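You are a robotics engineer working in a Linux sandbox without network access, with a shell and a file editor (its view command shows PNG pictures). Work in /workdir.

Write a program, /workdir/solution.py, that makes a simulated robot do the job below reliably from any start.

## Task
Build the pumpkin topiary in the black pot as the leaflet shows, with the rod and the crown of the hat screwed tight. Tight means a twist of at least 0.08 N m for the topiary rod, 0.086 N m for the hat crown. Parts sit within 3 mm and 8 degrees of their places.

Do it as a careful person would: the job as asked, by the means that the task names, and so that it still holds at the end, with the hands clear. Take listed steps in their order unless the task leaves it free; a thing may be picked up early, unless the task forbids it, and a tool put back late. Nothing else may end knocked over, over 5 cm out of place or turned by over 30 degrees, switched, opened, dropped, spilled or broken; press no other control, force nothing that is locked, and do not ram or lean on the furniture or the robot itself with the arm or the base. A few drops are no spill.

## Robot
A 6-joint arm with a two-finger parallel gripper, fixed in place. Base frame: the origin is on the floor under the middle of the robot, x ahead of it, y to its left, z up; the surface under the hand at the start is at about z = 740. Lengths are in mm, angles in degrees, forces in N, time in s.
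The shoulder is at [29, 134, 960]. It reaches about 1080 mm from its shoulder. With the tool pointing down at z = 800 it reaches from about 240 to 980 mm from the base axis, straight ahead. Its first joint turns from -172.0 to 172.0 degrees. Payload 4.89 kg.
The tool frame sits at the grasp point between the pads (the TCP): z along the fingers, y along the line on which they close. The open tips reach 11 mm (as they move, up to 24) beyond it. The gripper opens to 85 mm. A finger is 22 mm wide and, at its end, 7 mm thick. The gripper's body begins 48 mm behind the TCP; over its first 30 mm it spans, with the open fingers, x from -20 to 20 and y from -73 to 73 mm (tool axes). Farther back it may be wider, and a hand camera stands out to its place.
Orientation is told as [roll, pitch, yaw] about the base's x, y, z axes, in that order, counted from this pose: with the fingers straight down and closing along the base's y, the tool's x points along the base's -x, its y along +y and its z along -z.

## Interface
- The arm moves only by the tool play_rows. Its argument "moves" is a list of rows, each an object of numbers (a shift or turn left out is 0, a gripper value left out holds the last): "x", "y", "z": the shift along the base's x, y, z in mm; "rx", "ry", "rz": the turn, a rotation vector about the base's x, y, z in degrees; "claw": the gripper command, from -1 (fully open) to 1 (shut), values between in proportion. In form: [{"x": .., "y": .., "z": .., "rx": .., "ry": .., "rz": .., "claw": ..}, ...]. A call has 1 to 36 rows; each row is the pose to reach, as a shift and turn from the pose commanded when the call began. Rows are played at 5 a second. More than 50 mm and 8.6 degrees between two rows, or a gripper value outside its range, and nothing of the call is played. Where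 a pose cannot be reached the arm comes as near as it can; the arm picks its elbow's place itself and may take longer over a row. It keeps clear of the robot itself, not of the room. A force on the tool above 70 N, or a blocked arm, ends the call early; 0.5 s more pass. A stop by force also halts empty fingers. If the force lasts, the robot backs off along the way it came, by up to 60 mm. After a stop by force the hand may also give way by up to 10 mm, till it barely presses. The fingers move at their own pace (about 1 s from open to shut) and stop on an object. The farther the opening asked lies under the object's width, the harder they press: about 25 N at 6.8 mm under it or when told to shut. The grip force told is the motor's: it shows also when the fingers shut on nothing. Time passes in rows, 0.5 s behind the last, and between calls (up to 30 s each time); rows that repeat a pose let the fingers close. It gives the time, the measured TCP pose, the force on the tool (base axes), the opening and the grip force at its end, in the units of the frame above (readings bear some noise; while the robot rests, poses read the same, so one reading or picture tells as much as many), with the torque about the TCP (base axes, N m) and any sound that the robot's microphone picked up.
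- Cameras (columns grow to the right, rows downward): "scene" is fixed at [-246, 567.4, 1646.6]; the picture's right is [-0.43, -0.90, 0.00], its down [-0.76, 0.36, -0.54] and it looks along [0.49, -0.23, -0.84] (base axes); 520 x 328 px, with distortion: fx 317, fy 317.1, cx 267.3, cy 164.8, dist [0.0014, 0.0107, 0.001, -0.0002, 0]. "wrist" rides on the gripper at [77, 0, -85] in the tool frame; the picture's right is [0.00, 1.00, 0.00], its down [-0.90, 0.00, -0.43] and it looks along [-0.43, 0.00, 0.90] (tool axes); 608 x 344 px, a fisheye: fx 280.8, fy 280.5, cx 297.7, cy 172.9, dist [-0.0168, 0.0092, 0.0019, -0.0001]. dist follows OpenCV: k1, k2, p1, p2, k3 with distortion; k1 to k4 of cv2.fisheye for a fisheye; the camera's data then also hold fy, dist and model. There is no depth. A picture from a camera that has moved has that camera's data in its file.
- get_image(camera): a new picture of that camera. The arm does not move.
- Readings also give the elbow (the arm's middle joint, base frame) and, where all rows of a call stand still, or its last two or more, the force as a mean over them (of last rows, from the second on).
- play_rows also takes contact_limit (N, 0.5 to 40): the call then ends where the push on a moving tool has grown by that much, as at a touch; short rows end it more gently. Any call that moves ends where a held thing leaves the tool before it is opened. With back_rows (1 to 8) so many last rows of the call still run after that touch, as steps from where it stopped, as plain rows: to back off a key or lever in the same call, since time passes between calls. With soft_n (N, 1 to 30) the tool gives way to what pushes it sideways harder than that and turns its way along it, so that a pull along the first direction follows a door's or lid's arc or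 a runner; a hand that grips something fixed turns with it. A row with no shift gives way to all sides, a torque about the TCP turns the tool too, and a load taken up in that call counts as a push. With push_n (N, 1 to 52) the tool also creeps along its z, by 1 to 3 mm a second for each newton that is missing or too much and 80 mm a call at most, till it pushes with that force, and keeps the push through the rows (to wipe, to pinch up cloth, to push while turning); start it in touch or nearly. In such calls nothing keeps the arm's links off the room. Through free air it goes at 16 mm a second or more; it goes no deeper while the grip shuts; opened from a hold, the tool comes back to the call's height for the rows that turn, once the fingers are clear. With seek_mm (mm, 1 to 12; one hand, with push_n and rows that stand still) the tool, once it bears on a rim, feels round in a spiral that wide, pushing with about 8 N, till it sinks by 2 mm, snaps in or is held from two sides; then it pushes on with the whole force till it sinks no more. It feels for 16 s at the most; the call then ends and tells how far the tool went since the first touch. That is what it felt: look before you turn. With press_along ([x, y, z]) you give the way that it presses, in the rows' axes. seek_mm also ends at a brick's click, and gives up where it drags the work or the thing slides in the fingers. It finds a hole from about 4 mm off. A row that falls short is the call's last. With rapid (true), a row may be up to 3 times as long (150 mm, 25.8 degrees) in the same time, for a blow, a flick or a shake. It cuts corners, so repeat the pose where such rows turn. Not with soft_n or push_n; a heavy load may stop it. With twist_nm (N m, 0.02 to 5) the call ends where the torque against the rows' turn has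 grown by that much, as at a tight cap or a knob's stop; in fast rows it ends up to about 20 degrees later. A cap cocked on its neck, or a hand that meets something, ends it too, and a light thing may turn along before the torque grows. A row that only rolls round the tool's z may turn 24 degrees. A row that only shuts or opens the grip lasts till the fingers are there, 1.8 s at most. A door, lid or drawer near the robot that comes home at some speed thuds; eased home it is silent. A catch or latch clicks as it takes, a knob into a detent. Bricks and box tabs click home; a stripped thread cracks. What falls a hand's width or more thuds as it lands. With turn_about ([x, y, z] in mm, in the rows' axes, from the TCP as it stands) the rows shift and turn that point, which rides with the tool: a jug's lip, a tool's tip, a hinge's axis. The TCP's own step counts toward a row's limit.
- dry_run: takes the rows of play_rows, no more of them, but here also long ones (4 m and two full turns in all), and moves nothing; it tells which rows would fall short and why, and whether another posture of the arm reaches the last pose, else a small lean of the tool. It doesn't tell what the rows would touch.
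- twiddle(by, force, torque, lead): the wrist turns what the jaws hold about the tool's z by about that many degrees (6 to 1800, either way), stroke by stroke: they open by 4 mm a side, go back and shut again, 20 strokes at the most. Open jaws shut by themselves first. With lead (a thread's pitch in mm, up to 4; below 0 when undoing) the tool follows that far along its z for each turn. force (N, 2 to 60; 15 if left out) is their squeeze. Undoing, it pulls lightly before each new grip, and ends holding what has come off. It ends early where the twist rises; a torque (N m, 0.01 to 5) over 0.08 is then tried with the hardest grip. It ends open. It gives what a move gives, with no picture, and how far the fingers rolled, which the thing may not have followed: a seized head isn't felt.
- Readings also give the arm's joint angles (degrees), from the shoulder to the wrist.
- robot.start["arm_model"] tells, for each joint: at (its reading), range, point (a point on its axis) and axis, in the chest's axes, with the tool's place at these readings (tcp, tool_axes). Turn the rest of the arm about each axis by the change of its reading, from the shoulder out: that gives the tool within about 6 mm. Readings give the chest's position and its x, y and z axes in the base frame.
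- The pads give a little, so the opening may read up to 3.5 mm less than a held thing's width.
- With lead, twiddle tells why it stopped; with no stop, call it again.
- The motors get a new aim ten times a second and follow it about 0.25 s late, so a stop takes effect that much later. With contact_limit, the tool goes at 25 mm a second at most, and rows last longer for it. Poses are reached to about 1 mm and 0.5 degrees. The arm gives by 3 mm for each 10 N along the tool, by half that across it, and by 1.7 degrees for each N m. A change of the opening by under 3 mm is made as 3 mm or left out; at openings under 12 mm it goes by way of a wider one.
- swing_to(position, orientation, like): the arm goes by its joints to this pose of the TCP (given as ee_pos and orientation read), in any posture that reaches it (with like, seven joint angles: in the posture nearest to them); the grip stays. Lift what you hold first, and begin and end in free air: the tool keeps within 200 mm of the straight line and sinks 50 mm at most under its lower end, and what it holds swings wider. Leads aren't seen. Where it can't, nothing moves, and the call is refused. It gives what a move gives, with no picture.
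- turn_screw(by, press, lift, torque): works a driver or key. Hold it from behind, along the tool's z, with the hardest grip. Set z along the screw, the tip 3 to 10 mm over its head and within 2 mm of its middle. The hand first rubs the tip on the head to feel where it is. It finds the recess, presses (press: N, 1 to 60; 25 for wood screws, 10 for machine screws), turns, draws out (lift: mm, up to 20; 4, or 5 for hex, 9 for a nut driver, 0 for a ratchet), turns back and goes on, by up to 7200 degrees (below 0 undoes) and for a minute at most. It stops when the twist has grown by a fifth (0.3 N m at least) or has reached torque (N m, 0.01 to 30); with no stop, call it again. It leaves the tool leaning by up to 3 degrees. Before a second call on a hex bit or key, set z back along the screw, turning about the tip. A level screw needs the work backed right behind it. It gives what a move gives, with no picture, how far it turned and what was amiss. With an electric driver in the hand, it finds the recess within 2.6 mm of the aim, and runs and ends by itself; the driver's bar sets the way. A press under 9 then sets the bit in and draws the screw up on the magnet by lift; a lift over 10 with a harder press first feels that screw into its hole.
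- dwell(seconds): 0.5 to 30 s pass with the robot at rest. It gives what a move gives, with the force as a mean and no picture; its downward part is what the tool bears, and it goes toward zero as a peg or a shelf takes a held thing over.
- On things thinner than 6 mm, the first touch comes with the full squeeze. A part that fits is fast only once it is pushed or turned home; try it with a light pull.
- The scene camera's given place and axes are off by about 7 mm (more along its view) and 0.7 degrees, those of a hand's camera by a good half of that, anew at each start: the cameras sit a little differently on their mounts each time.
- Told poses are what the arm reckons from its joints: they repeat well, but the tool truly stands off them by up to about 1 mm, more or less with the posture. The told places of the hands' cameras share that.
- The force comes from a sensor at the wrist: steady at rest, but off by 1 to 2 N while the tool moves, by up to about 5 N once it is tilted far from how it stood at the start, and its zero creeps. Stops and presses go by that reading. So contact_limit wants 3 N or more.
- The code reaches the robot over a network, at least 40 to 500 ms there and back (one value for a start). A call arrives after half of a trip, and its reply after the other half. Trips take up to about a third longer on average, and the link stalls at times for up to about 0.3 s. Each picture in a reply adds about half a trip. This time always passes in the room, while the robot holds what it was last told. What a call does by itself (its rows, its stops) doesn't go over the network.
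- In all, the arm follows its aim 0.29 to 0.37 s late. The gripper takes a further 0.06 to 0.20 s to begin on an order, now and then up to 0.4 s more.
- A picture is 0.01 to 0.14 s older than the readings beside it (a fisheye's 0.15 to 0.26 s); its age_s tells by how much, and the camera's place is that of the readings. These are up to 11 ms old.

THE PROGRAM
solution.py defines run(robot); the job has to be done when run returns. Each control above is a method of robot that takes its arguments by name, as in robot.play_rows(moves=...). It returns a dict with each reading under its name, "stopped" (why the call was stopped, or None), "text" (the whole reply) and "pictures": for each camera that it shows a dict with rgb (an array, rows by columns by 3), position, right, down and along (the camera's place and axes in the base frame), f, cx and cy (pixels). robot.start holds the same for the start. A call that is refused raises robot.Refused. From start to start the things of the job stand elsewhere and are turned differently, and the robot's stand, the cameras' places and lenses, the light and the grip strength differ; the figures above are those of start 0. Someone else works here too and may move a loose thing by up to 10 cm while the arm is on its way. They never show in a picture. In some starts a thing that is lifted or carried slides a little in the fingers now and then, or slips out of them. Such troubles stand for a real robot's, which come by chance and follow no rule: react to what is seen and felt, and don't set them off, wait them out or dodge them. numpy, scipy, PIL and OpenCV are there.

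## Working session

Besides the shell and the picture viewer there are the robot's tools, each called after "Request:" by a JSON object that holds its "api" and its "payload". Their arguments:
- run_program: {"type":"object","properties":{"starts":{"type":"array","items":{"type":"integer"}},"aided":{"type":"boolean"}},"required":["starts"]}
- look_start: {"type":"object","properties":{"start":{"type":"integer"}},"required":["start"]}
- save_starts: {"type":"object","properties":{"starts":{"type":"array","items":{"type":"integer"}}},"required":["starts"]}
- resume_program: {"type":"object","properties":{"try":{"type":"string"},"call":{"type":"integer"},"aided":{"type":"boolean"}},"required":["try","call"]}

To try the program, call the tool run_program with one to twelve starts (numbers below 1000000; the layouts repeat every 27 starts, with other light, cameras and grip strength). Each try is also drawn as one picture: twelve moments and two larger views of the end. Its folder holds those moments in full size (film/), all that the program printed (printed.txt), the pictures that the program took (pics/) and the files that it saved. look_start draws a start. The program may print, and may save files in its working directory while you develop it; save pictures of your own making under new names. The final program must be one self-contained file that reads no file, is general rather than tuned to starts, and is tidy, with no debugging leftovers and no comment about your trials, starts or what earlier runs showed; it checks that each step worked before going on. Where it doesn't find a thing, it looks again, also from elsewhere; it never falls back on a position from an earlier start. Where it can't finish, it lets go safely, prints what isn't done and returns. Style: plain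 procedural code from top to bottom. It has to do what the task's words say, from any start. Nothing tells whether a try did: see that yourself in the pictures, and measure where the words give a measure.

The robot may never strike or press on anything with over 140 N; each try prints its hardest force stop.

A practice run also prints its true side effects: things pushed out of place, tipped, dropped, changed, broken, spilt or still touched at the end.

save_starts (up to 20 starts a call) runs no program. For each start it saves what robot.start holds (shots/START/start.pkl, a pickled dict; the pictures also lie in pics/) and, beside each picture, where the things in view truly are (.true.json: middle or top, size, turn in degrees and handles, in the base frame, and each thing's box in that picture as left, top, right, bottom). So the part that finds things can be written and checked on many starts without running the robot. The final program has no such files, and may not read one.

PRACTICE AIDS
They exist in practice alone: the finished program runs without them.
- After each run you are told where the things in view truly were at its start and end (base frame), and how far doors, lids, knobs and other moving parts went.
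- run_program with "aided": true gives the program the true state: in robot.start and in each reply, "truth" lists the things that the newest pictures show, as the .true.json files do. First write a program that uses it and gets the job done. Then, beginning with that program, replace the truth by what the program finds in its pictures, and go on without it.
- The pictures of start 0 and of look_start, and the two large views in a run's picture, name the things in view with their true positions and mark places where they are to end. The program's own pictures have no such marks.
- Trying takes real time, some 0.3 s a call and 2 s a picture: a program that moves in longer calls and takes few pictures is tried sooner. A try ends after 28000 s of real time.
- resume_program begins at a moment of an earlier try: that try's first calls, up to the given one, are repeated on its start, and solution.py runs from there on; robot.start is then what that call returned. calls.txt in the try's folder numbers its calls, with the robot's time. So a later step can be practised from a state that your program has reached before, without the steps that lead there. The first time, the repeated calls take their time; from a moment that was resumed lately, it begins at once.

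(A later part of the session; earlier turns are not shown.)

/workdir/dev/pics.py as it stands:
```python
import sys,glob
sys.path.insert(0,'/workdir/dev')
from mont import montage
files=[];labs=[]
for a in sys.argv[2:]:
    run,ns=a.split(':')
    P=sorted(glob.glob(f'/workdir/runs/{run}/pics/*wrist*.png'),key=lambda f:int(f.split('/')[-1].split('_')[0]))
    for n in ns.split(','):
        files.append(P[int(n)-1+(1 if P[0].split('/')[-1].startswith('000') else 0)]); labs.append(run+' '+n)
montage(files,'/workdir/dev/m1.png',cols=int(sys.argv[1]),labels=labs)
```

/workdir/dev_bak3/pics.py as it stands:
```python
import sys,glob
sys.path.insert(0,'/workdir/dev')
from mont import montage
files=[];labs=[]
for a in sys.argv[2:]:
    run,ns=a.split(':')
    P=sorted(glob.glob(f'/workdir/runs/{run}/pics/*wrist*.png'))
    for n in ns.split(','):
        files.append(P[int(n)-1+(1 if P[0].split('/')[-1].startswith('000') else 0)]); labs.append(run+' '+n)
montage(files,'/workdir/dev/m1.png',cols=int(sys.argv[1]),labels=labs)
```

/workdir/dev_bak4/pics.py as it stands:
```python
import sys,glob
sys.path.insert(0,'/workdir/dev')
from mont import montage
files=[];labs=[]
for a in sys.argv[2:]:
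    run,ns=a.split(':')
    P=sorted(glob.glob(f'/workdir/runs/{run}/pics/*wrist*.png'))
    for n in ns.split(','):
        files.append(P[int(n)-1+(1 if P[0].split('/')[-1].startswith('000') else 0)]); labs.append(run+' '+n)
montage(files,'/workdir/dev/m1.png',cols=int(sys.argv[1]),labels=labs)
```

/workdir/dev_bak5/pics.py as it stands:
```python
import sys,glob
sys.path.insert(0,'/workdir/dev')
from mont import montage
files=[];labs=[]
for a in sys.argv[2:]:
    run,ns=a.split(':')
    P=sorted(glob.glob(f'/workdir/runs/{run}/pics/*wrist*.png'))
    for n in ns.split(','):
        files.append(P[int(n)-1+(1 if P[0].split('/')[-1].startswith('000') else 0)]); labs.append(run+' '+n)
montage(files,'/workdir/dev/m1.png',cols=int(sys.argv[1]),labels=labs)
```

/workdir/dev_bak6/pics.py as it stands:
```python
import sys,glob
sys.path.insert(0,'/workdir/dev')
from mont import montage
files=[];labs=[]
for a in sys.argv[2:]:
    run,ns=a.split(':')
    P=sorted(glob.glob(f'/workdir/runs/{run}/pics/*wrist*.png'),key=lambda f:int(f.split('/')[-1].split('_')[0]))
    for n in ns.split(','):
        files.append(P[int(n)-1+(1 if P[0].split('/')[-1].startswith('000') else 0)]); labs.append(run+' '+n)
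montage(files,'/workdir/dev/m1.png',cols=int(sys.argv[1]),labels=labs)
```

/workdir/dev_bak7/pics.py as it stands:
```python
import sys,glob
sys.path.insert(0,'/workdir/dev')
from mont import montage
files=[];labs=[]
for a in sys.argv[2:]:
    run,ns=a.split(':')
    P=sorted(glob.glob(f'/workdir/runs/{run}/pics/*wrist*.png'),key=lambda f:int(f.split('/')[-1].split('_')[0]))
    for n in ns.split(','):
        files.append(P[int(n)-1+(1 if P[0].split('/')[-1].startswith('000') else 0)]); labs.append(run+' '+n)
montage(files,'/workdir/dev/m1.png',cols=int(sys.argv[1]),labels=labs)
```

View /workdir/dev/m1.png

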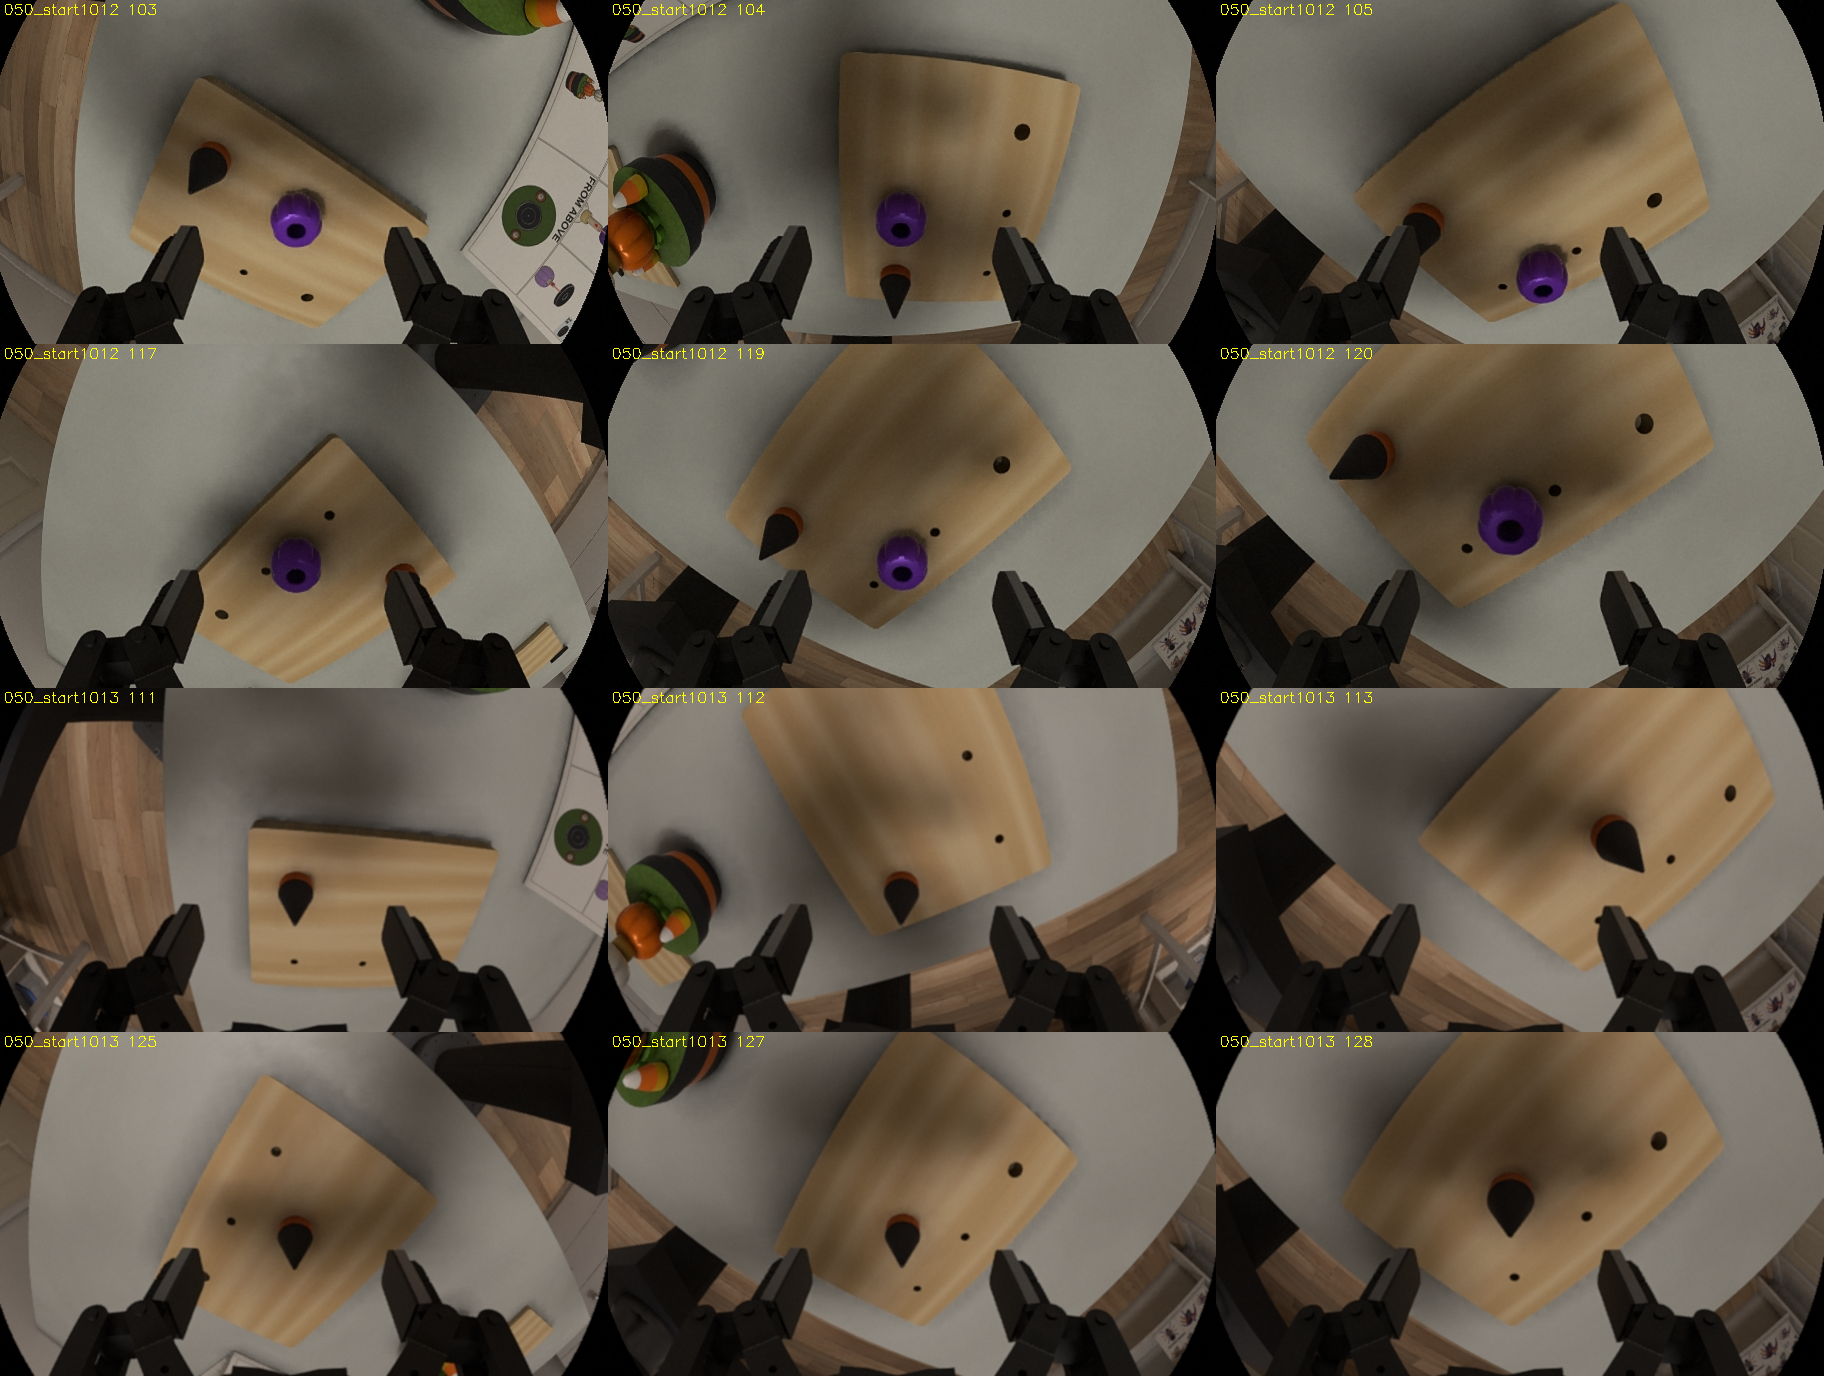

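Request:
{"api": "run_program", "payload": {"starts": [1014,1015,1016,1017,1018,1019,1020,1021,1022,1023,1024,1025]}}

```text
start 1014: the program ran to its end; ended at 1475 s after 840 calls; force stops 0; side effects: none; picture: runs/051_start1014/film.png
truly, at the start (base frame, mm): topiary pot middle [323.0, 542.0, 780.0], turned 93.0 degrees; leaf collar middle [357.0, 778.0, 745.0], turned 139.0 degrees; large bored pumpkin middle [52.0, 671.0, 775.0], turned 170.0 degrees; spacer bead middle [67.0, 801.0, 749.0], turned 162.0 degrees; medium bored pumpkin middle [119.0, 594.0, 772.0], turned -26.0 degrees; spacer bead middle [230.0, 632.0, 754.0], turned 91.0 degrees; small bored pumpkin middle [553.0, 363.0, 783.0], turned -42.0 degrees; hat brim middle [128.0, 866.0, 752.0], turned 144.0 degrees; candy corn pick middle [628.0, 297.0, 776.0], turned -42.0 degrees; candy corn pick middle [574.0, 237.0, 776.0], turned -42.0 degrees; topiary rod middle [677.0, 359.0, 841.0], turned -42.0 degrees; hat crown middle [496.0, 300.0, 795.0], turned -42.0 degrees; topiary fittings board middle [587.0, 332.0, 753.0], turned -42.0 degrees
truly, at the end (base frame, mm): topiary pot middle [324.0, 540.0, 780.0], turned 90.0 degrees; leaf collar middle [324.0, 540.0, 825.0], turned 64.0 degrees; large bored pumpkin middle [324.0, 540.0, 853.0], turned 82.0 degrees; spacer bead middle [324.0, 540.0, 943.0], turned 66.0 degrees; medium bored pumpkin middle [325.0, 540.0, 914.0], turned -50.0 degrees; small bored pumpkin middle [324.0, 541.0, 969.0], turned -19.0 degrees; hat brim middle [324.0, 540.0, 990.0], turned 59.0 degrees; candy corn pick middle [324.0, 493.0, 830.0], turned -11.0 degrees; candy corn pick middle [324.0, 587.0, 830.0], turned -2.0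 degrees; hat crown middle [324.0, 541.0, 1024.0], turned -170.0 degrees; topiary parts board middle [153.0, 719.0, 746.0], turned -40.0 degrees; topiary leaflet middle [590.0, 768.0, 873.0], turned -42.0 degrees
The topiary is built.

start 1015: the program ran to its end; ended at 1453 s after 823 calls; force stops 0; side effects: none; picture: runs/051_start1015/film.png
truly, at the start (base frame, mm): topiary pot middle [424.0, 442.0, 780.0], turned 111.0 degrees; leaf collar middle [376.0, 696.0, 745.0], turned -150.0 degrees; large bored pumpkin middle [217.0, 713.0, 775.0], turned -136.0 degrees; spacer bead middle [131.0, 736.0, 749.0], turned 145.0 degrees; medium bored pumpkin middle [166.0, 484.0, 772.0], turned 101.0 degrees; spacer bead middle [252.0, 572.0, 761.0], turned -47.0 degrees; small bored pumpkin middle [576.0, 287.0, 783.0], turned -46.0 degrees; hat brim middle [45.0, 634.0, 744.0], turned 132.0 degrees; candy corn pick middle [722.0, 143.0, 751.0], turned 49.0 degrees; candy corn pick middle [504.0, 60.0, 752.0], turned 92.0 degrees; topiary rod middle [700.0, 274.0, 841.0], turned -46.0 degrees; hat crown middle [515.0, 228.0, 795.0], turned -46.0 degrees; topiary fittings board middle [607.0, 254.0, 753.0], turned -46.0 degrees
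truly, at the end (base frame, mm): topiary pot middle [425.0, 443.0, 780.0], turned 110.0 degrees; leaf collar middle [424.0, 444.0, 825.0], turned 72.0 degrees; large bored pumpkin middle [425.0, 443.0, 853.0], turned -162.0 degrees; spacer bead middle [425.0, 443.0, 885.0], turned -121.0 degrees; medium bored pumpkin middle [424.0, 443.0, 914.0], turned 62.0 degrees; spacer bead middle [425.0, 443.0, 943.0], turned -87.0 degrees; small bored pumpkin middle [425.0, 444.0, 969.0], turned -29.0 degrees; hat brim middle [425.0, 444.0, 990.0], turned 91.0 degrees; candy corn pick middle [408.0, 487.0, 830.0], turned -98.0 degrees; candy corn pick middle [441.0, 399.0, 830.0], turned -139.0 degrees; hat crown middle [425.0, 443.0, 1024.0], turned -154.0 degrees; topiary leaflet middle [628.0, 680.0, 873.0], turned -41.0 degrees; topiary parts board middle [218.0, 607.0, 746.0], turned -47.0 degrees
The topiary is built.

start 1016: the program ran to its end; ended at 1394 s after 811 calls; force stops 0; side effects: none; picture: runs/051_start1016/film.png
truly, at the start (base frame, mm): topiary pot middle [270.0, 381.0, 780.0], turned 49.0 degrees; leaf collar middle [300.0, 723.0, 745.0], turned 179.0 degrees; large bored pumpkin middle [119.0, 718.0, 763.0], turned -154.0 degrees; spacer bead middle [61.0, 652.0, 749.0], turned -73.0 degrees; medium bored pumpkin middle [86.0, 427.0, 772.0], turned 63.0 degrees; spacer bead middle [216.0, 420.0, 749.0], turned -73.0 degrees; small bored pumpkin middle [494.0, 212.0, 783.0], turned -43.0 degrees; hat brim middle [107.0, 566.0, 757.0], turned 40.0 degrees; candy corn pick middle [635.0, 114.0, 751.0], turned -50.0 degrees; candy corn pick middle [512.0, 85.0, 776.0], turned -43.0 degrees; topiary rod middle [618.0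, 205.0, 841.0], turned -43.0 degrees; hat crown middle [435.0, 150.0, 795.0], turned -43.0 degrees; topiary parts board middle [141.0, 552.0, 746.0], turned -45.0 degrees
truly, at the end (base frame, mm): topiary pot middle [270.0, 381.0, 780.0], turned 49.0 degrees; leaf collar middle [270.0, 382.0, 825.0], turned 132.0 degrees; large bored pumpkin middle [269.0, 381.0, 853.0], turned 170.0 degrees; spacer bead middle [269.0, 381.0, 943.0], turned -122.0 degrees; medium bored pumpkin middle [270.0, 382.0, 914.0], turned 36.0 degrees; small bored pumpkin middle [270.0, 382.0, 969.0], turned -10.0 degrees; hat brim middle [269.0, 382.0, 990.0], turned 9.0 degrees; candy corn pick middle [301.0, 417.0, 830.0], turned -18.0 degrees; candy corn pick middle [239.0, 347.0, 830.0], turned 0.0 degrees; hat crown middle [270.0, 382.0, 1024.0], turned 164.0 degrees; topiary parts board middle [141.0, 552.0, 746.0], turned -45.0 degrees; topiary leaflet middle [597.0, 570.0, 873.0], turned -47.0 degrees
The topiary is built.

start 1017: the program ran to its end; ended at 1399 s after 783 calls; force stops 0; side effects: none; picture: runs/051_start1017/film.png
truly, at the start (base frame, mm): topiary pot middle [362.0, 407.0, 780.0], turned -71.0 degrees; leaf collar middle [364.0, 681.0, 752.0], turned 57.0 degrees; large bored pumpkin middle [270.0, 656.0, 775.0], turned -144.0 degrees; spacer bead middle [187.0, 673.0, 761.0], turned 67.0 degrees; medium bored pumpkin middle [204.0, 508.0, 772.0], turned 142.0 degrees; spacer bead middle [313.0, 591.0, 761.0], turned -13.0 degrees; small bored pumpkin middle [573.0, 280.0, 783.0], turned -49.0 degrees; hat brim middle [117.0, 724.0, 744.0], turned -22.0 degrees; candy corn pick middle [640.0, 205.0, 776.0], turned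 -49.0 degrees; candy corn pick middle [580.0, 152.0, 776.0], turned -49.0 degrees; topiary rod middle [696.0, 261.0, 841.0], turned -49.0 degrees; hat crown middle [510.0, 223.0, 795.0], turned -49.0 degrees; topiary fittings board middle [603.0, 245.0, 753.0], turned -49.0 degrees
truly, at the end (base frame, mm): topiary pot middle [362.0, 407.0, 780.0], turned -71.0 degrees; leaf collar middle [362.0, 406.0, 825.0], turned -61.0 degrees; large bored pumpkin middle [362.0, 407.0, 853.0], turned -50.0 degrees; spacer bead middle [362.0, 407.0, 885.0], turned -163.0 degrees; medium bored pumpkin middle [362.0, 406.0, 914.0], turned -124.0 degrees; spacer bead middle [362.0, 406.0, 943.0], turned -52.0 degrees; small bored pumpkin middle [362.0, 407.0, 969.0], turned -34.0 degrees; hat brim middle [362.0, 407.0, 990.0], turned -60.0 degrees; candy corn pick middle [377.0, 362.0, 830.0], turned -25.0 degrees; candy corn pick middle [347.0, 451.0, 830.0], turned -7.0 degrees; hat crown middle [362.0, 407.0, 1024.0], turned -170.0 degrees; topiary parts board middle [212.0, 623.0, 746.0], turned -45.0 degrees; topiary leaflet middle [636.0, 674.0, 873.0], turned -37.0 degrees
The topiary is built.

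start 1018: the program ran to its end; ended at 1696 s after 879 calls; force stops 0; side effects: none; picture: runs/051_start1018/film.png
truly, at the start (base frame, mm): topiary pot middle [372.0, 595.0, 780.0], turned 92.0 degrees; leaf collar middle [335.0, 746.0, 755.0], turned -135.0 degrees; large bored pumpkin middle [119.0, 803.0, 775.0], turned 56.0 degrees; spacer bead middle [-16.0, 738.0, 749.0], turned 22.0 degrees; medium bored pumpkin middle [57.0, 640.0, 765.0], turned -78.0 degrees; spacer bead middle [212.0, 694.0, 761.0], turned -45.0 degrees; small bored pumpkin middle [527.0, 380.0, 783.0], turned -45.0 degrees; hat brim middle [254.0, 827.0, 757.0], turned 109.0 degrees; candy corn pick middle [653.0, 279.0, 751.0], turned 145.0 degrees; candy corn pick middle [370.0, 387.0, 751.0], turned 56.0 degrees; topiary rod middle [651.0, 369.0, 841.0], turned -45.0 degrees; hat crown middle [467.0, 320.0, 795.0], turned -45.0 degrees
truly, at the end (base frame, mm): topiary pot middle [372.0, 596.0, 780.0], turned 92.0 degrees; leaf collar middle [372.0, 596.0, 825.0], turned 111.0 degrees; large bored pumpkin middle [373.0, 596.0, 853.0], turned 42.0 degrees; spacer bead middle [372.0, 596.0, 943.0], turned -74.0 degrees; medium bored pumpkin middle [372.0, 596.0, 914.0], turned -97.0 degrees; small bored pumpkin middle [372.0, 596.0, 969.0], turned -20.0 degrees; hat brim middle [372.0, 596.0, 990.0], turned 94.0 degrees; candy corn pick middle [370.0, 643.0, 830.0], turned -57.0 degrees; candy corn pick middle [374.0, 549.0, 830.0], turned 67.0 degrees; hat crown middle [372.0, 596.0, 1024.0], turned -178.0 degrees; topiary leaflet middle [585.0, 786.0, 873.0], turned -45.0 degrees; topiary parts board middle [177.0, 729.0, 746.0], turned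 -45.0 degrees
While putting on the large pumpkin: the large pumpkin is not where it was
The topiary is built.

start 1019: the program ran to its end; ended at 1554 s after 838 calls; force stops 0; side effects: none; picture: runs/051_start1019/film.png
truly, at the start (base frame, mm): topiary pot middle [431.0, 395.0, 780.0], turned -48.0 degrees; leaf collar middle [357.0, 634.0, 745.0], turned 150.0 degrees; large bored pumpkin middle [40.0, 646.0, 763.0], turned -82.0 degrees; spacer bead middle [168.0, 600.0, 761.0], turned -133.0 degrees; medium bored pumpkin middle [184.0, 481.0, 772.0], turned 120.0 degrees; spacer bead middle [105.0, 417.0, 749.0], turned 142.0 degrees; small bored pumpkin middle [527.0, 238.0, 783.0], turned -45.0 degrees; hat brim middle [168.0, 774.0, 744.0], turned 53.0 degrees; candy corn pick middle [677.0, 160.0, 751.0], turned -68.0 degrees; candy corn pick middle [541.0, 111.0, 776.0], turned -45.0 degrees; topiary rod middle [651.0, 228.0, 841.0], turned -45.0 degrees; hat crown middle [467.0, 178.0, 795.0], turned -45.0 degrees; topiary fittings board middle [559.0, 206.0, 753.0], turned -45.0 degrees
truly, at the end (base frame, mm): topiary pot middle [433.0, 392.0, 780.0], turned -53.0 degrees; leaf collar middle [433.0, 392.0, 825.0], turned 122.0 degrees; large bored pumpkin middle [432.0, 392.0, 853.0], turned -106.0 degrees; spacer bead middle [432.0, 392.0, 885.0], turned -2.0 degrees; medium bored pumpkin middle [433.0, 392.0, 914.0], turned 80.0 degrees; spacer bead middle [433.0, 392.0, 943.0], turned 153.0 degrees; small bored pumpkin middle [433.0, 392.0, 969.0], turned -29.0 degrees; hat brim middle [433.0, 391.0, 990.0], turned 13.0 degrees; candy corn pick middle [461.0, 354.0, 830.0], turned -119.0 degrees;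 candy corn pick middle [404.0, 429.0, 830.0], turned -11.0 degrees; hat crown middle [433.0, 392.0, 1024.0], turned 166.0 degrees; topiary leaflet middle [599.0, 629.0, 873.0], turned -41.0 degrees; topiary fittings board middle [559.0, 206.0, 753.0], turned -45.0 degrees; topiary parts board middle [177.0, 587.0, 746.0], turned -45.0 degrees
The topiary is built.

start 1020: the program ran to its end; ended at 2036 s after 1086 calls; force stops 0; side effects: none; picture: runs/051_start1020/film.png
truly, at the start (base frame, mm): topiary pot middle [403.0, 445.0, 780.0], turned 78.0 degrees; leaf collar middle [396.0, 653.0, 757.0], turned 151.0 degrees; large bored pumpkin middle [225.0, 624.0, 775.0], turned 134.0 degrees; spacer bead middle [103.0, 556.0, 754.0], turned -36.0 degrees; medium bored pumpkin middle [227.0, 480.0, 772.0], turned -110.0 degrees; spacer bead middle [308.0, 547.0, 761.0], turned -30.0 degrees; small bored pumpkin middle [598.0, 238.0, 783.0], turned -45.0 degrees; hat brim middle [306.0, 700.0, 757.0], turned -32.0 degrees; candy corn pick middle [689.0, 92.0, 751.0], turned -43.0 degrees; candy corn pick middle [443.0, 136.0, 751.0], turned -96.0 degrees; topiary rod middle [721.0, 228.0, 841.0], turned -45.0 degrees; hat crown middle [537.0, 178.0, 795.0], turned -45.0 degrees; topiary fittings board middle [629.0, 206.0, 753.0], turned -45.0 degrees
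truly, at the end (base frame, mm): topiary pot middle [404.0, 446.0, 780.0], turned 77.0 degrees; leaf collar middle [404.0, 445.0, 825.0], turned 124.0 degrees; large bored pumpkin middle [404.0, 445.0, 853.0], turned 153.0 degrees; spacer bead middle [404.0, 446.0, 943.0], turned -62.0 degrees; medium bored pumpkin middle [405.0, 446.0, 914.0], turned -140.0 degrees; spacer bead middle [404.0, 446.0, 885.0], turned -66.0 degrees; small bored pumpkin middle [405.0, 446.0, 969.0], turned -21.0 degrees; hat brim middle [405.0, 446.0, 990.0], turned 103.0 degrees; candy corn pick middle [415.0, 492.0, 830.0], turned -99.0 degrees; candy corn pick middle [394.0, 400.0, 830.0], turned -17.0 degrees; hat crown middle [404.0, 446.0, 1024.0], turned -158.0 degrees; topiary parts board middle [256.0, 614.0, 746.0], turned -44.0 degrees; topiary leaflet middle [658.0, 640.0, 873.0], turned -50.0 degrees
While putting on the hat brim: the hat brim does not find its way in
The topiary is built.

start 1021: the program ran to its end; ended at 1514 s after 823 calls; force stops 0; side effects: none; picture: runs/051_start1021/film.png
truly, at the start (base frame, mm): topiary pot middle [392.0, 325.0, 780.0], turned 102.0 degrees; leaf collar middle [349.0, 543.0, 755.0], turned -62.0 degrees; large bored pumpkin middle [141.0, 607.0, 775.0], turned -9.0 degrees; spacer bead middle [219.0, 550.0, 761.0], turned 87.0 degrees; medium bored pumpkin middle [160.0, 429.0, 772.0], turned -66.0 degrees; spacer bead middle [296.0, 436.0, 749.0], turned 120.0 degrees; small bored pumpkin middle [566.0, 213.0, 783.0], turned -51.0 degrees; hat brim middle [190.0, 721.0, 744.0], turned 137.0 degrees; candy corn pick middle [629.0, 135.0, 776.0], turned -51.0 degrees; candy corn pick middle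 [567.0, 85.0, 776.0], turned -51.0 degrees; topiary rod middle [688.0, 189.0, 841.0], turned -51.0 degrees; hat crown middle [500.0, 160.0, 795.0], turned -51.0 degrees; topiary fittings board middle [595.0, 177.0, 753.0], turned -51.0 degrees
truly, at the end (base frame, mm): topiary pot middle [393.0, 324.0, 780.0], turned 100.0 degrees; leaf collar middle [393.0, 324.0, 825.0], turned -135.0 degrees; large bored pumpkin middle [393.0, 324.0, 853.0], turned -45.0 degrees; spacer bead middle [393.0, 324.0, 943.0], turned -160.0 degrees; medium bored pumpkin middle [392.0, 324.0, 914.0], turned 23.0 degrees; spacer bead middle [393.0, 324.0, 885.0], turned -59.0 degrees; small bored pumpkin middle [393.0, 324.0, 969.0], turned -35.0 degrees; hat brim middle [393.0, 324.0, 990.0], turned 94.0 degrees; candy corn pick middle [401.0, 278.0, 830.0], turned -28.0 degrees; candy corn pick middle [384.0, 370.0, 830.0], turned -16.0 degrees; hat crown middle [393.0, 324.0, 1024.0], turned 179.0 degrees; topiary parts board middle [212.0, 552.0, 746.0], turned -45.0 degrees; topiary leaflet middle [644.0, 587.0, 873.0], turned -41.0 degrees; topiary fittings board middle [595.0, 177.0, 753.0], turned -51.0 degrees
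The topiary is built.

start 1022: the program ran to its end; ended at 1759 s after 926 calls; force stops 0; side effects: none; picture: runs/051_start1022/film.png
truly, at the start (base frame, mm): topiary pot middle [561.0, 394.0, 780.0], turned 46.0 degrees; leaf collar middle [482.0, 659.0, 745.0], turned -1.0 degrees; large bored pumpkin middle [294.0, 652.0, 775.0], turned 161.0 degrees; spacer bead middle [265.0, 518.0, 761.0], turned -97.0 degrees; medium bored pumpkin middle [305.0, 434.0, 772.0], turned -173.0 degrees; spacer bead middle [378.0, 558.0, 761.0], turned -145.0 degrees; small bored pumpkin middle [671.0, 246.0, 783.0], turned -45.0 degrees; hat brim middle [362.0, 721.0, 756.0], turned 6.0 degrees; candy corn pick middle [818.0, 153.0, 752.0], turned 124.0 degrees; candy corn pick middle [613.0, 16.0, 751.0], turned 145.0 degrees; topiary rod middle [795.0, 236.0, 841.0], turned -45.0 degrees; hat crown middle [611.0, 186.0, 795.0], turned -45.0 degrees; topiary fittings board middle [703.0, 213.0, 753.0], turned -45.0 degrees
truly, at the end (base frame, mm): topiary pot middle [562.0, 394.0, 780.0], turned 45.0 degrees; leaf collar middle [563.0, 394.0, 825.0], turned -136.0 degrees; large bored pumpkin middle [563.0, 394.0, 853.0], turned -129.0 degrees; spacer bead middle [563.0, 394.0, 943.0], turned -145.0 degrees; medium bored pumpkin middle [563.0, 394.0, 914.0], turned 179.0 degrees; small bored pumpkin middle [563.0, 394.0, 969.0], turned -28.0 degrees; hat brim middle [563.0, 394.0, 990.0], turned -15.0 degrees; candy corn pick middle [530.0, 361.0, 830.0], turned -178.0 degrees; candy corn pick middle [596.0, 427.0, 830.0], turned -29.0 degrees; hat crown middle [563.0, 394.0, 1024.0], turned -171.0 degrees; topiary leaflet middle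 [717.0, 650.0, 873.0], turned -46.0 degrees; topiary parts board middle [322.0, 578.0, 746.0], turned -43.0 degrees; topiary fittings board middle [703.0, 213.0, 753.0], turned -45.0 degrees
While putting on the large pumpkin: the large pumpkin is not where it was
The topiary is built.

start 1023: the program ran to its end; ended at 1868 s after 920 calls; force stops 0; side effects: none; picture: runs/051_start1023/film.png
truly, at the start (base frame, mm): topiary pot middle [402.0, 454.0, 780.0], turned -9.0 degrees; leaf collar middle [302.0, 606.0, 757.0], turned -31.0 degrees; large bored pumpkin middle [25.0, 622.0, 763.0], turned -167.0 degrees; spacer bead middle [105.0, 572.0, 761.0], turned -112.0 degrees; medium bored pumpkin middle [65.0, 451.0, 766.0], turned 98.0 degrees; spacer bead middle [169.0, 456.0, 761.0], turned -9.0 degrees; small bored pumpkin middle [527.0, 238.0, 783.0], turned -45.0 degrees; hat brim middle [172.0, 767.0, 744.0], turned 147.0 degrees; candy corn pick middle [705.0, 180.0, 751.0], turned -27.0 degrees; candy corn pick middle [458.0, 28.0, 752.0], turned -35.0 degrees; topiary rod middle [651.0, 228.0, 841.0], turned -45.0 degrees; hat crown middle [467.0, 178.0, 795.0], turned -45.0 degrees; topiary parts board middle [177.0, 587.0, 746.0], turned -45.0 degrees
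truly, at the end (base frame, mm): topiary pot middle [402.0, 454.0, 780.0], turned -9.0 degrees; leaf collar middle [401.0, 455.0, 825.0], turned -38.0 degrees; large bored pumpkin middle [401.0, 454.0, 853.0], turned 79.0 degrees; spacer bead middle [402.0, 454.0, 943.0], turned -151.0 degrees; medium bored pumpkin middle [402.0, 454.0, 914.0], turned -102.0 degrees; spacer bead middle [402.0, 455.0, 885.0], turned 13.0 degrees; small bored pumpkin middle [402.0, 455.0, 969.0], turned -21.0 degrees; hat brim middle [401.0, 455.0, 990.0], turned 109.0 degrees; candy corn pick middle [448.0, 447.0, 830.0], turned -115.0 degrees; candy corn pick middle [355.0, 462.0, 830.0], turned -64.0 degrees; hat crown middle [402.0, 454.0, 1024.0], turned -173.0 degrees; topiary leaflet middle [602.0, 622.0, 873.0], turned -49.0 degrees; topiary parts board middle [177.0, 587.0, 746.0], turned -45.0 degrees
While putting on the first pick: the fingers met something beside the first pick
The topiary is built.

start 1024: the program ran to its end; ended at 1615 s after 880 calls; force stops 0; side effects: none; picture: runs/051_start1024/film.png
truly, at the start (base frame, mm): topiary pot middle [340.0, 327.0, 780.0], turned -180.0 degrees; leaf collar middle [289.0, 584.0, 757.0], turned 109.0 degrees; large bored pumpkin middle [134.0, 569.0, 775.0], turned 139.0 degrees; spacer bead middle [25.0, 568.0, 761.0], turned 126.0 degrees; medium bored pumpkin middle [130.0, 474.0, 772.0], turned -45.0 degrees; spacer bead middle [205.0, 498.0, 761.0], turned -135.0 degrees; small bored pumpkin middle [534.0, 241.0, 783.0], turned -49.0 degrees; hat brim middle [184.0, 750.0, 751.0], turned -77.0 degrees; candy corn pick middle [633.0, 87.0, 751.0], turned 92.0 degrees; candy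 corn pick middle [395.0, 96.0, 751.0], turned -5.0 degrees; topiary rod middle [657.0, 221.0, 841.0], turned -49.0 degrees; hat crown middle [470.0, 186.0, 795.0], turned -49.0 degrees; topiary fittings board middle [564.0, 206.0, 753.0], turned -49.0 degrees
truly, at the end (base frame, mm): topiary pot middle [340.0, 326.0, 780.0], turned 179.0 degrees; leaf collar middle [340.0, 326.0, 825.0], turned 147.0 degrees; large bored pumpkin middle [341.0, 326.0, 853.0], turned 59.0 degrees; medium bored pumpkin middle [340.0, 326.0, 914.0], turned 40.0 degrees; spacer bead middle [340.0, 326.0, 943.0], turned -5.0 degrees; small bored pumpkin middle [340.0, 327.0, 969.0], turned -34.0 degrees; hat brim middle [340.0, 326.0, 990.0], turned -118.0 degrees; candy corn pick middle [293.0, 327.0, 830.0], turned 4.0 degrees; candy corn pick middle [387.0, 326.0, 830.0], turned -102.0 degrees; hat crown middle [340.0, 326.0, 1024.0], turned -176.0 degrees; topiary leaflet middle [586.0, 623.0, 873.0], turned -42.0 degrees; topiary fittings board middle [564.0, 206.0, 753.0], turned -49.0 degrees; topiary parts board middle [154.0, 569.0, 746.0], turned -45.0 degrees
While putting on the second bead: stopped in row 7: the held thing left the tool; the commanded pose is now the measured one
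The topiary is built.

start 1025: the program ran to its end; ended at 1491 s after 775 calls; force stops 0; side effects: none; picture: runs/051_start1025/film.png
truly, at the start (base frame, mm): topiary pot middle [423.0, 500.0, 780.0], turned 146.0 degrees; leaf collar middle [352.0, 709.0, 757.0], turned -45.0 degrees; large bored pumpkin middle [128.0, 724.0, 763.0], turned -28.0 degrees; spacer bead middle [220.0, 668.0, 761.0], turned 8.0 degrees; medium bored pumpkin middle [251.0, 492.0, 764.0], turned 145.0 degrees; spacer bead middle [356.0, 606.0, 749.0], turned -76.0 degrees; small bored pumpkin middle [607.0, 294.0, 783.0], turned -40.0 degrees; hat brim middle [192.0, 591.0, 757.0], turned 142.0 degrees; candy corn pick middle [683.0, 230.0, 776.0], turned -40.0 degrees; candy corn pick middle [631.0, 169.0, 776.0], turned -40.0 degrees; topiary rod middle [731.0, 294.0, 841.0], turned -40.0 degrees; hat crown middle [552.0, 230.0, 795.0], turned -40.0 degrees; topiary fittings board middle [641.0, 264.0, 753.0], turned -40.0 degrees
truly, at the end (base frame, mm): topiary pot middle [423.0, 499.0, 780.0], turned 145.0 degrees; leaf collar middle [422.0, 499.0, 825.0], turned -51.0 degrees; large bored pumpkin middle [422.0, 499.0, 853.0], turned -111.0 degrees; spacer bead middle [422.0, 499.0, 943.0], turned -20.0 degrees; medium bored pumpkin middle [422.0, 499.0, 914.0], turned -128.0 degrees; small bored pumpkin middle [422.0, 499.0, 969.0], turned -15.0 degrees; hat brim middle [422.0, 499.0, 990.0], turned 120.0 degrees; candy corn pick middle [383.0, 526.0, 830.0], turned 1.0 degrees; hat crown middle [422.0, 499.0, 1024.0], turned 168.0 degrees; topiary parts board middle [247.0, 658.0, 746.0], turned -45.0 degrees; topiary leaflet middle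 [648.0, 718.0, 873.0], turned -44.0 degrees
The topiary is built.
```

```bash
cd /workdir; r=051_start1020; grep get_image runs/$r/calls.txt | awk '{printf "%d:%s ", NR, $2}' | cut -c900-; echo; grep -n dwell runs/$r/calls.txt | awk '{printf "%s ", $2}'; echo; r=051_start1024; grep get_image runs/$r/calls.txt | awk '{printf "%d:%s ", NR, $2}' | cut -c700-; echo; grep -n dwell runs/$r/calls.txt | awk '{printf "%s ", $2}'; echo;  r=051_start1023; grep get_image runs/$r/calls.txt | awk '{printf "%d:%s ", NR, $2}' | cut -c1-500; echo; grep -n dwell runs/$r/calls.txt | awk '{printf "%s ", $2}'; echo; ls runs/051_start1025/pics | tail -6
```

```text
101:1352.0 102:1356.4 103:1363.8 104:1371.1 105:1387.6 106:1411.4 107:1432.1 108:1439.6 109:1446.9 110:1452.8 111:1457.3 112:1461.8 113:1469.1 114:1473.9 115:1496.6 116:1655.8 117:1663.1 118:1670.6 119:1679.3 120:1683.6 121:1687.9 122:1692.2 123:1696.5 124:1700.2 125:1704.5 126:1708.8 127:1713.2 128:1717.5 129:1730.4 130:1734.9 131:1739.5 132:1747.0 133:1751.6 134:1773.4 135:1792.5 136:1799.9 137:1807.2 138:1813.2 139:1817.5 140:1822.1 141:1829.7 142:1833.6 143:1863.9 144:2013.4 145:2020.9 146:2028.3 

543.9 569.2 596.3 619.6 644.5 669.7 693.0 707.4 1615.8 1892.7 1919.2 1943.1 1968.0 1990.0 2030.3 
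 82:956.3 83:980.6 84:1004.8 85:1011.9 86:1018.6 87:1023.8 88:1027.7 89:1031.7 90:1038.8 91:1058.8 92:1091.8 93:1095.7 94:1099.5 95:1103.4 96:1107.2 97:1110.3 98:1114.1 99:1117.9 100:1121.8 101:1125.6 102:1138.1 103:1144.8 104:1149.1 105:1153.1 106:1165.0 107:1192.5 108:1215.0 109:1222.1 110:1229.0 111:1234.0 112:1237.9 113:1241.9 114:1249.0 115:1262.6 116:1281.9 117:1301.2 118:1304.9 119:1313.3 120:1324.0 121:1328.0 122:1332.0 123:1336.1 124:1341.8 125:1365.2 126:1384.1 127:1391.2 128:1397.9 129:1402.7 130:1406.6 131:1410.7 132:1417.8 133:1428.0 134:1455.6 135:1594.2 136:1602.6 137:1607.9 

423.3 446.1 470.1 493.0 515.4 539.8 562.2 576.0 1071.4 1482.7 1504.9 1527.9 1550.1 1572.5 1609.8 
1:6.5 2:11.6 3:16.0 4:20.5 5:24.9 6:29.4 7:33.3 8:37.7 9:42.1 10:46.6 11:51.2 12:70.9 13:78.6 14:83.4 15:88.0 16:100.0 17:106.2 18:112.2 19:131.0 20:137.3 21:145.8 22:151.1 23:165.4 24:195.4 25:199.9 26:204.3 27:208.8 28:213.2 29:217.1 30:221.6 31:226.1 32:230.6 33:235.2 34:255.0 35:259.5 36:264.1 37:272.9 38:287.7 39:329.6 40:334.1 41:341.9 42:348.2 43:364.5 44:387.0 45:408.0 46:415.4 47:423.3 48:429.8 49:434.2 50:442.1 51:449.6 52:466.1 53:502.5 54:507.0 55:515.0 56:522.5 57:533.9 58:554.1 59:

174.2 676.6 703.1 727.8 754.4 778.9 805.5 830.7 845.9 1722.7 1750.5 1776.8 1800.5 1822.7 1862.0 
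823_wrist.json
823_wrist.png
827_wrist.json
827_wrist.png
831_wrist.json
831_wrist.png
```

View /workdir/runs/051_start1020/film.png

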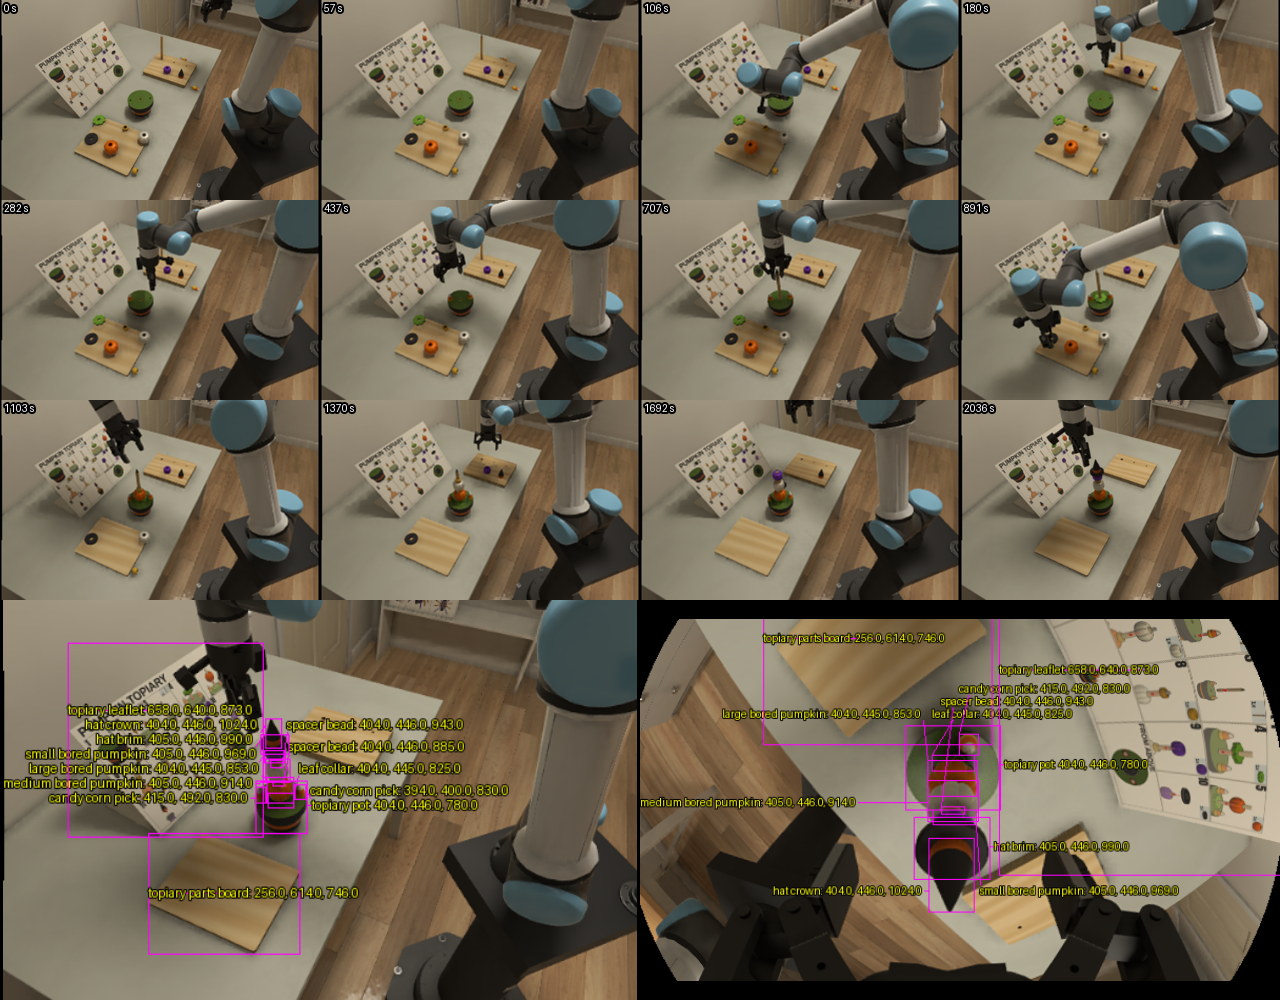

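```bash
cd /workdir; python3 dev/pics.py 3 051_start1020:114,115,134 051_start1024:91,102,106 051_start1023:22,23,37 051_start1025:125,126,127 || ls runs/051_start1025/pics | wc -l
```

```text
238Traceback (most recent call last):
  File "/workdir/dev/pics.py", line 9, in <module>
    files.append(P[int(n)-1+(1 if P[0].split('/')[-1].startswith('000') else 0)]); labs.append(run+' '+n)
                 ~^^^^^^^^^^^^^^^^^^^^^^^^^^^^^^^^^^^^^^^^^^^^^^^^^^^^^^^^^^^^^^
IndexError: list index out of range
```

```bash
cd /workdir; python3 dev/pics.py 3 051_start1020:114,115,134 051_start1024:91,102,106 051_start1023:22,23,37 051_start1025:115,116,117
```

```text
(no output)
```

View /workdir/dev/m1.png

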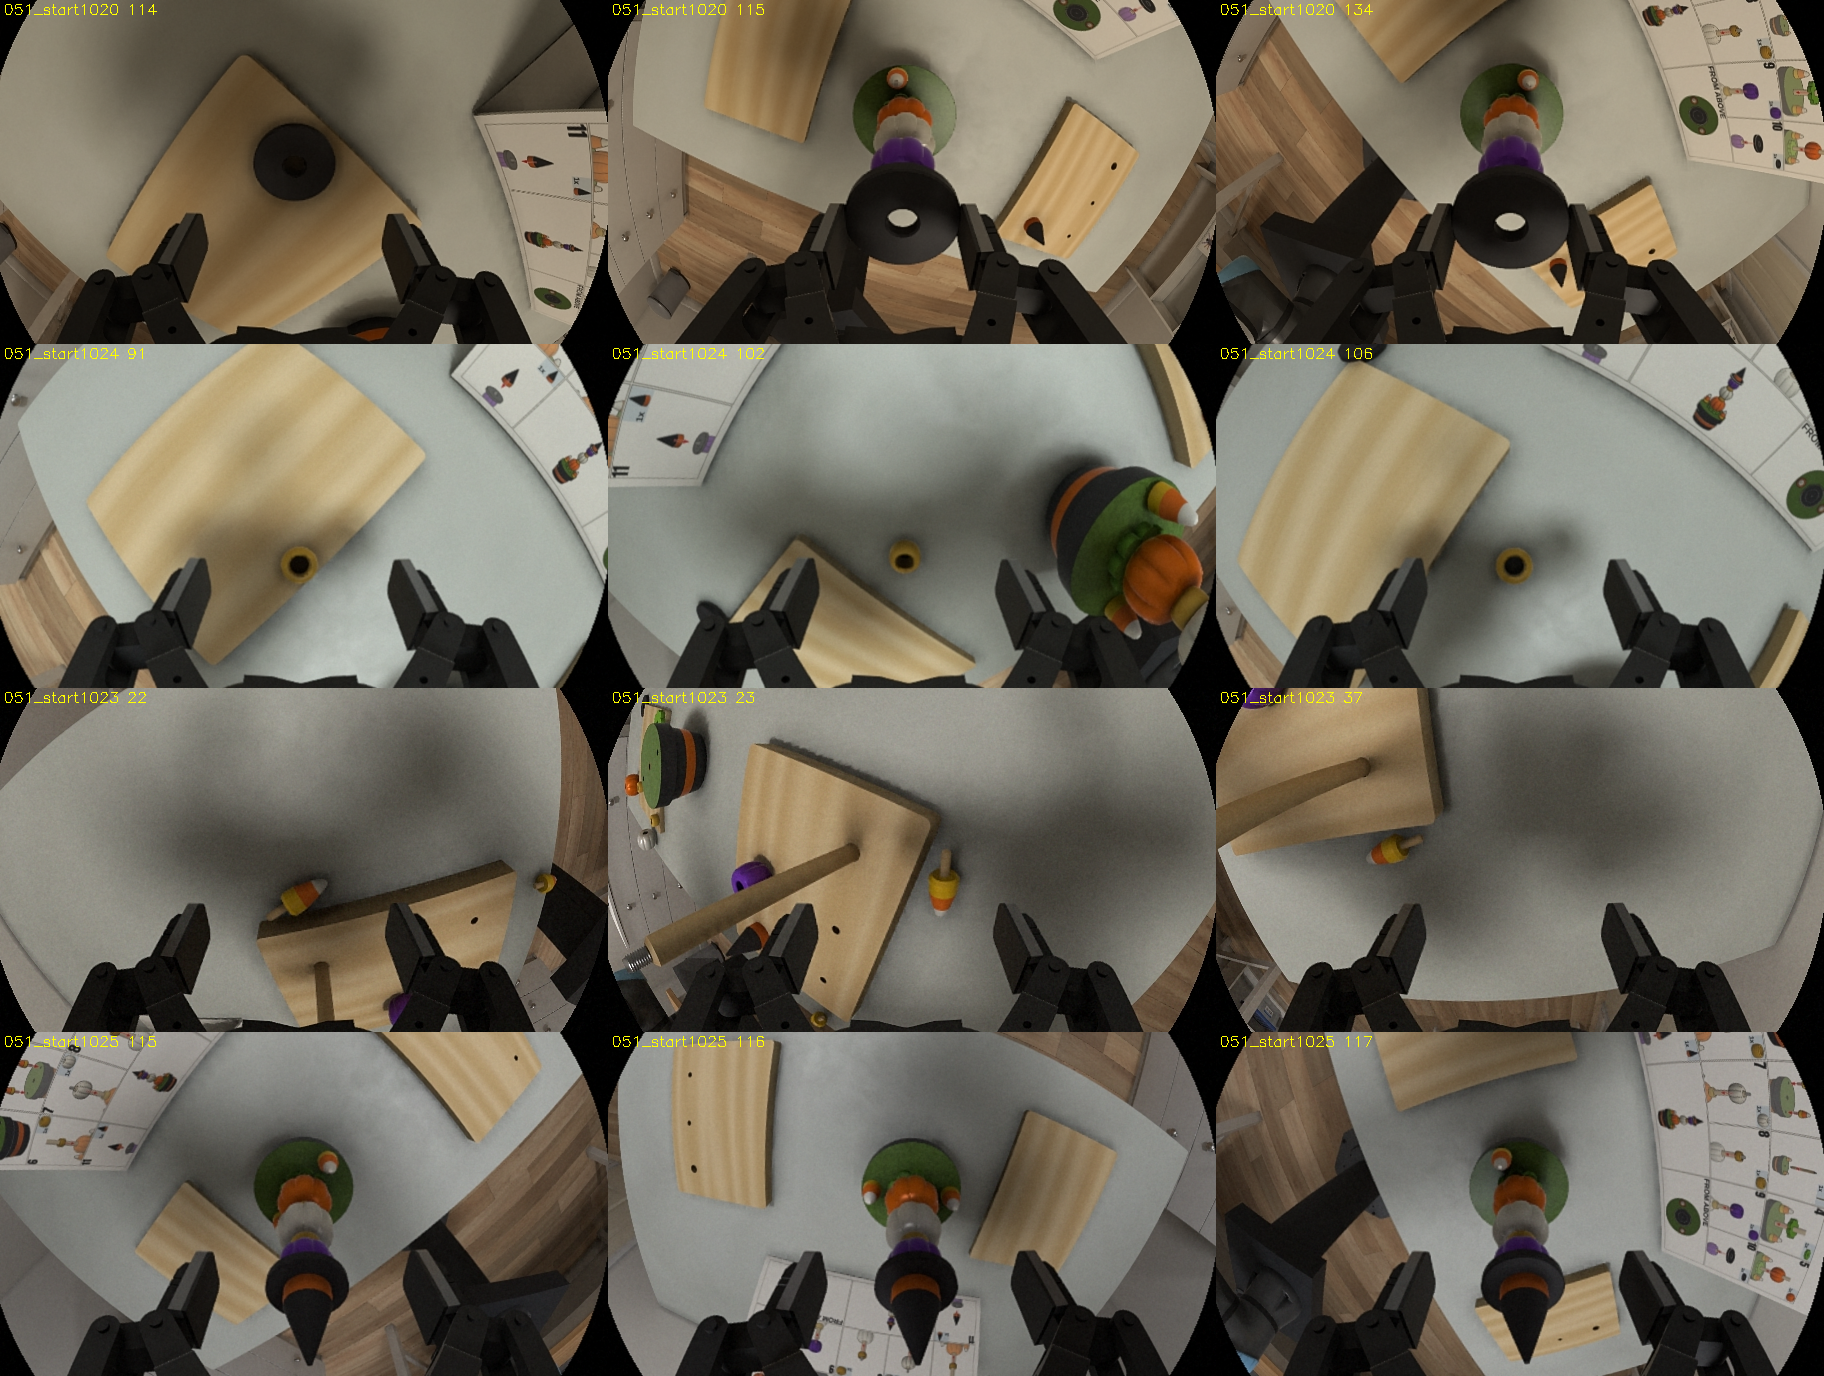

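```bash
cd /workdir; cp solution.py /workdir/final_v1.py; md5sum solution.py; awk '$2>1490 && $2<1530' runs/051_start1020/calls.txt; cat > solution.py <<'EOF'
def run(robot):
    s=robot.start
    print(s['ee_pos'],s['contact_force'],s['stopped'])
    for cam in ('scene','wrist'):
        for t in robot.get_image(camera=cam)['truth']:
            if 'brim' in t['name'] or 'small' in t['name']: print(cam,t['name'],t['centre'],t['tilt'])
EOF
```

```text
3c78ad1e13d6a6a6f9e13ca6a5828871  solution.py
763 1494.2 s play_rows
764 1494.5 s dry_run
765 1496.3 s play_rows
766 1496.6 s get_image
767 1497.2 s dry_run
768 1499.2 s play_rows
769 1499.5 s dry_run
770 1503.1 s play_rows
771 1503.3 s dry_run
772 1504.9 s play_rows
773 1505.2 s dry_run
774 1506.8 s play_rows
775 1507.0 s dry_run
776 1510.5 s play_rows
777 1510.9 s dry_run
778 1512.4 s play_rows
779 1512.7 s dry_run
780 1514.3 s play_rows
781 1514.5 s dry_run
782 1517.7 s play_rows
783 1518.0 s dry_run
784 1519.6 s play_rows
785 1519.9 s dry_run
786 1521.5 s play_rows
787 1521.8 s dry_run
788 1525.0 s play_rows
789 1525.3 s dry_run
790 1526.9 s play_rows
791 1527.2 s dry_run
792 1528.8 s play_rows
793 1529.1 s dry_run
```

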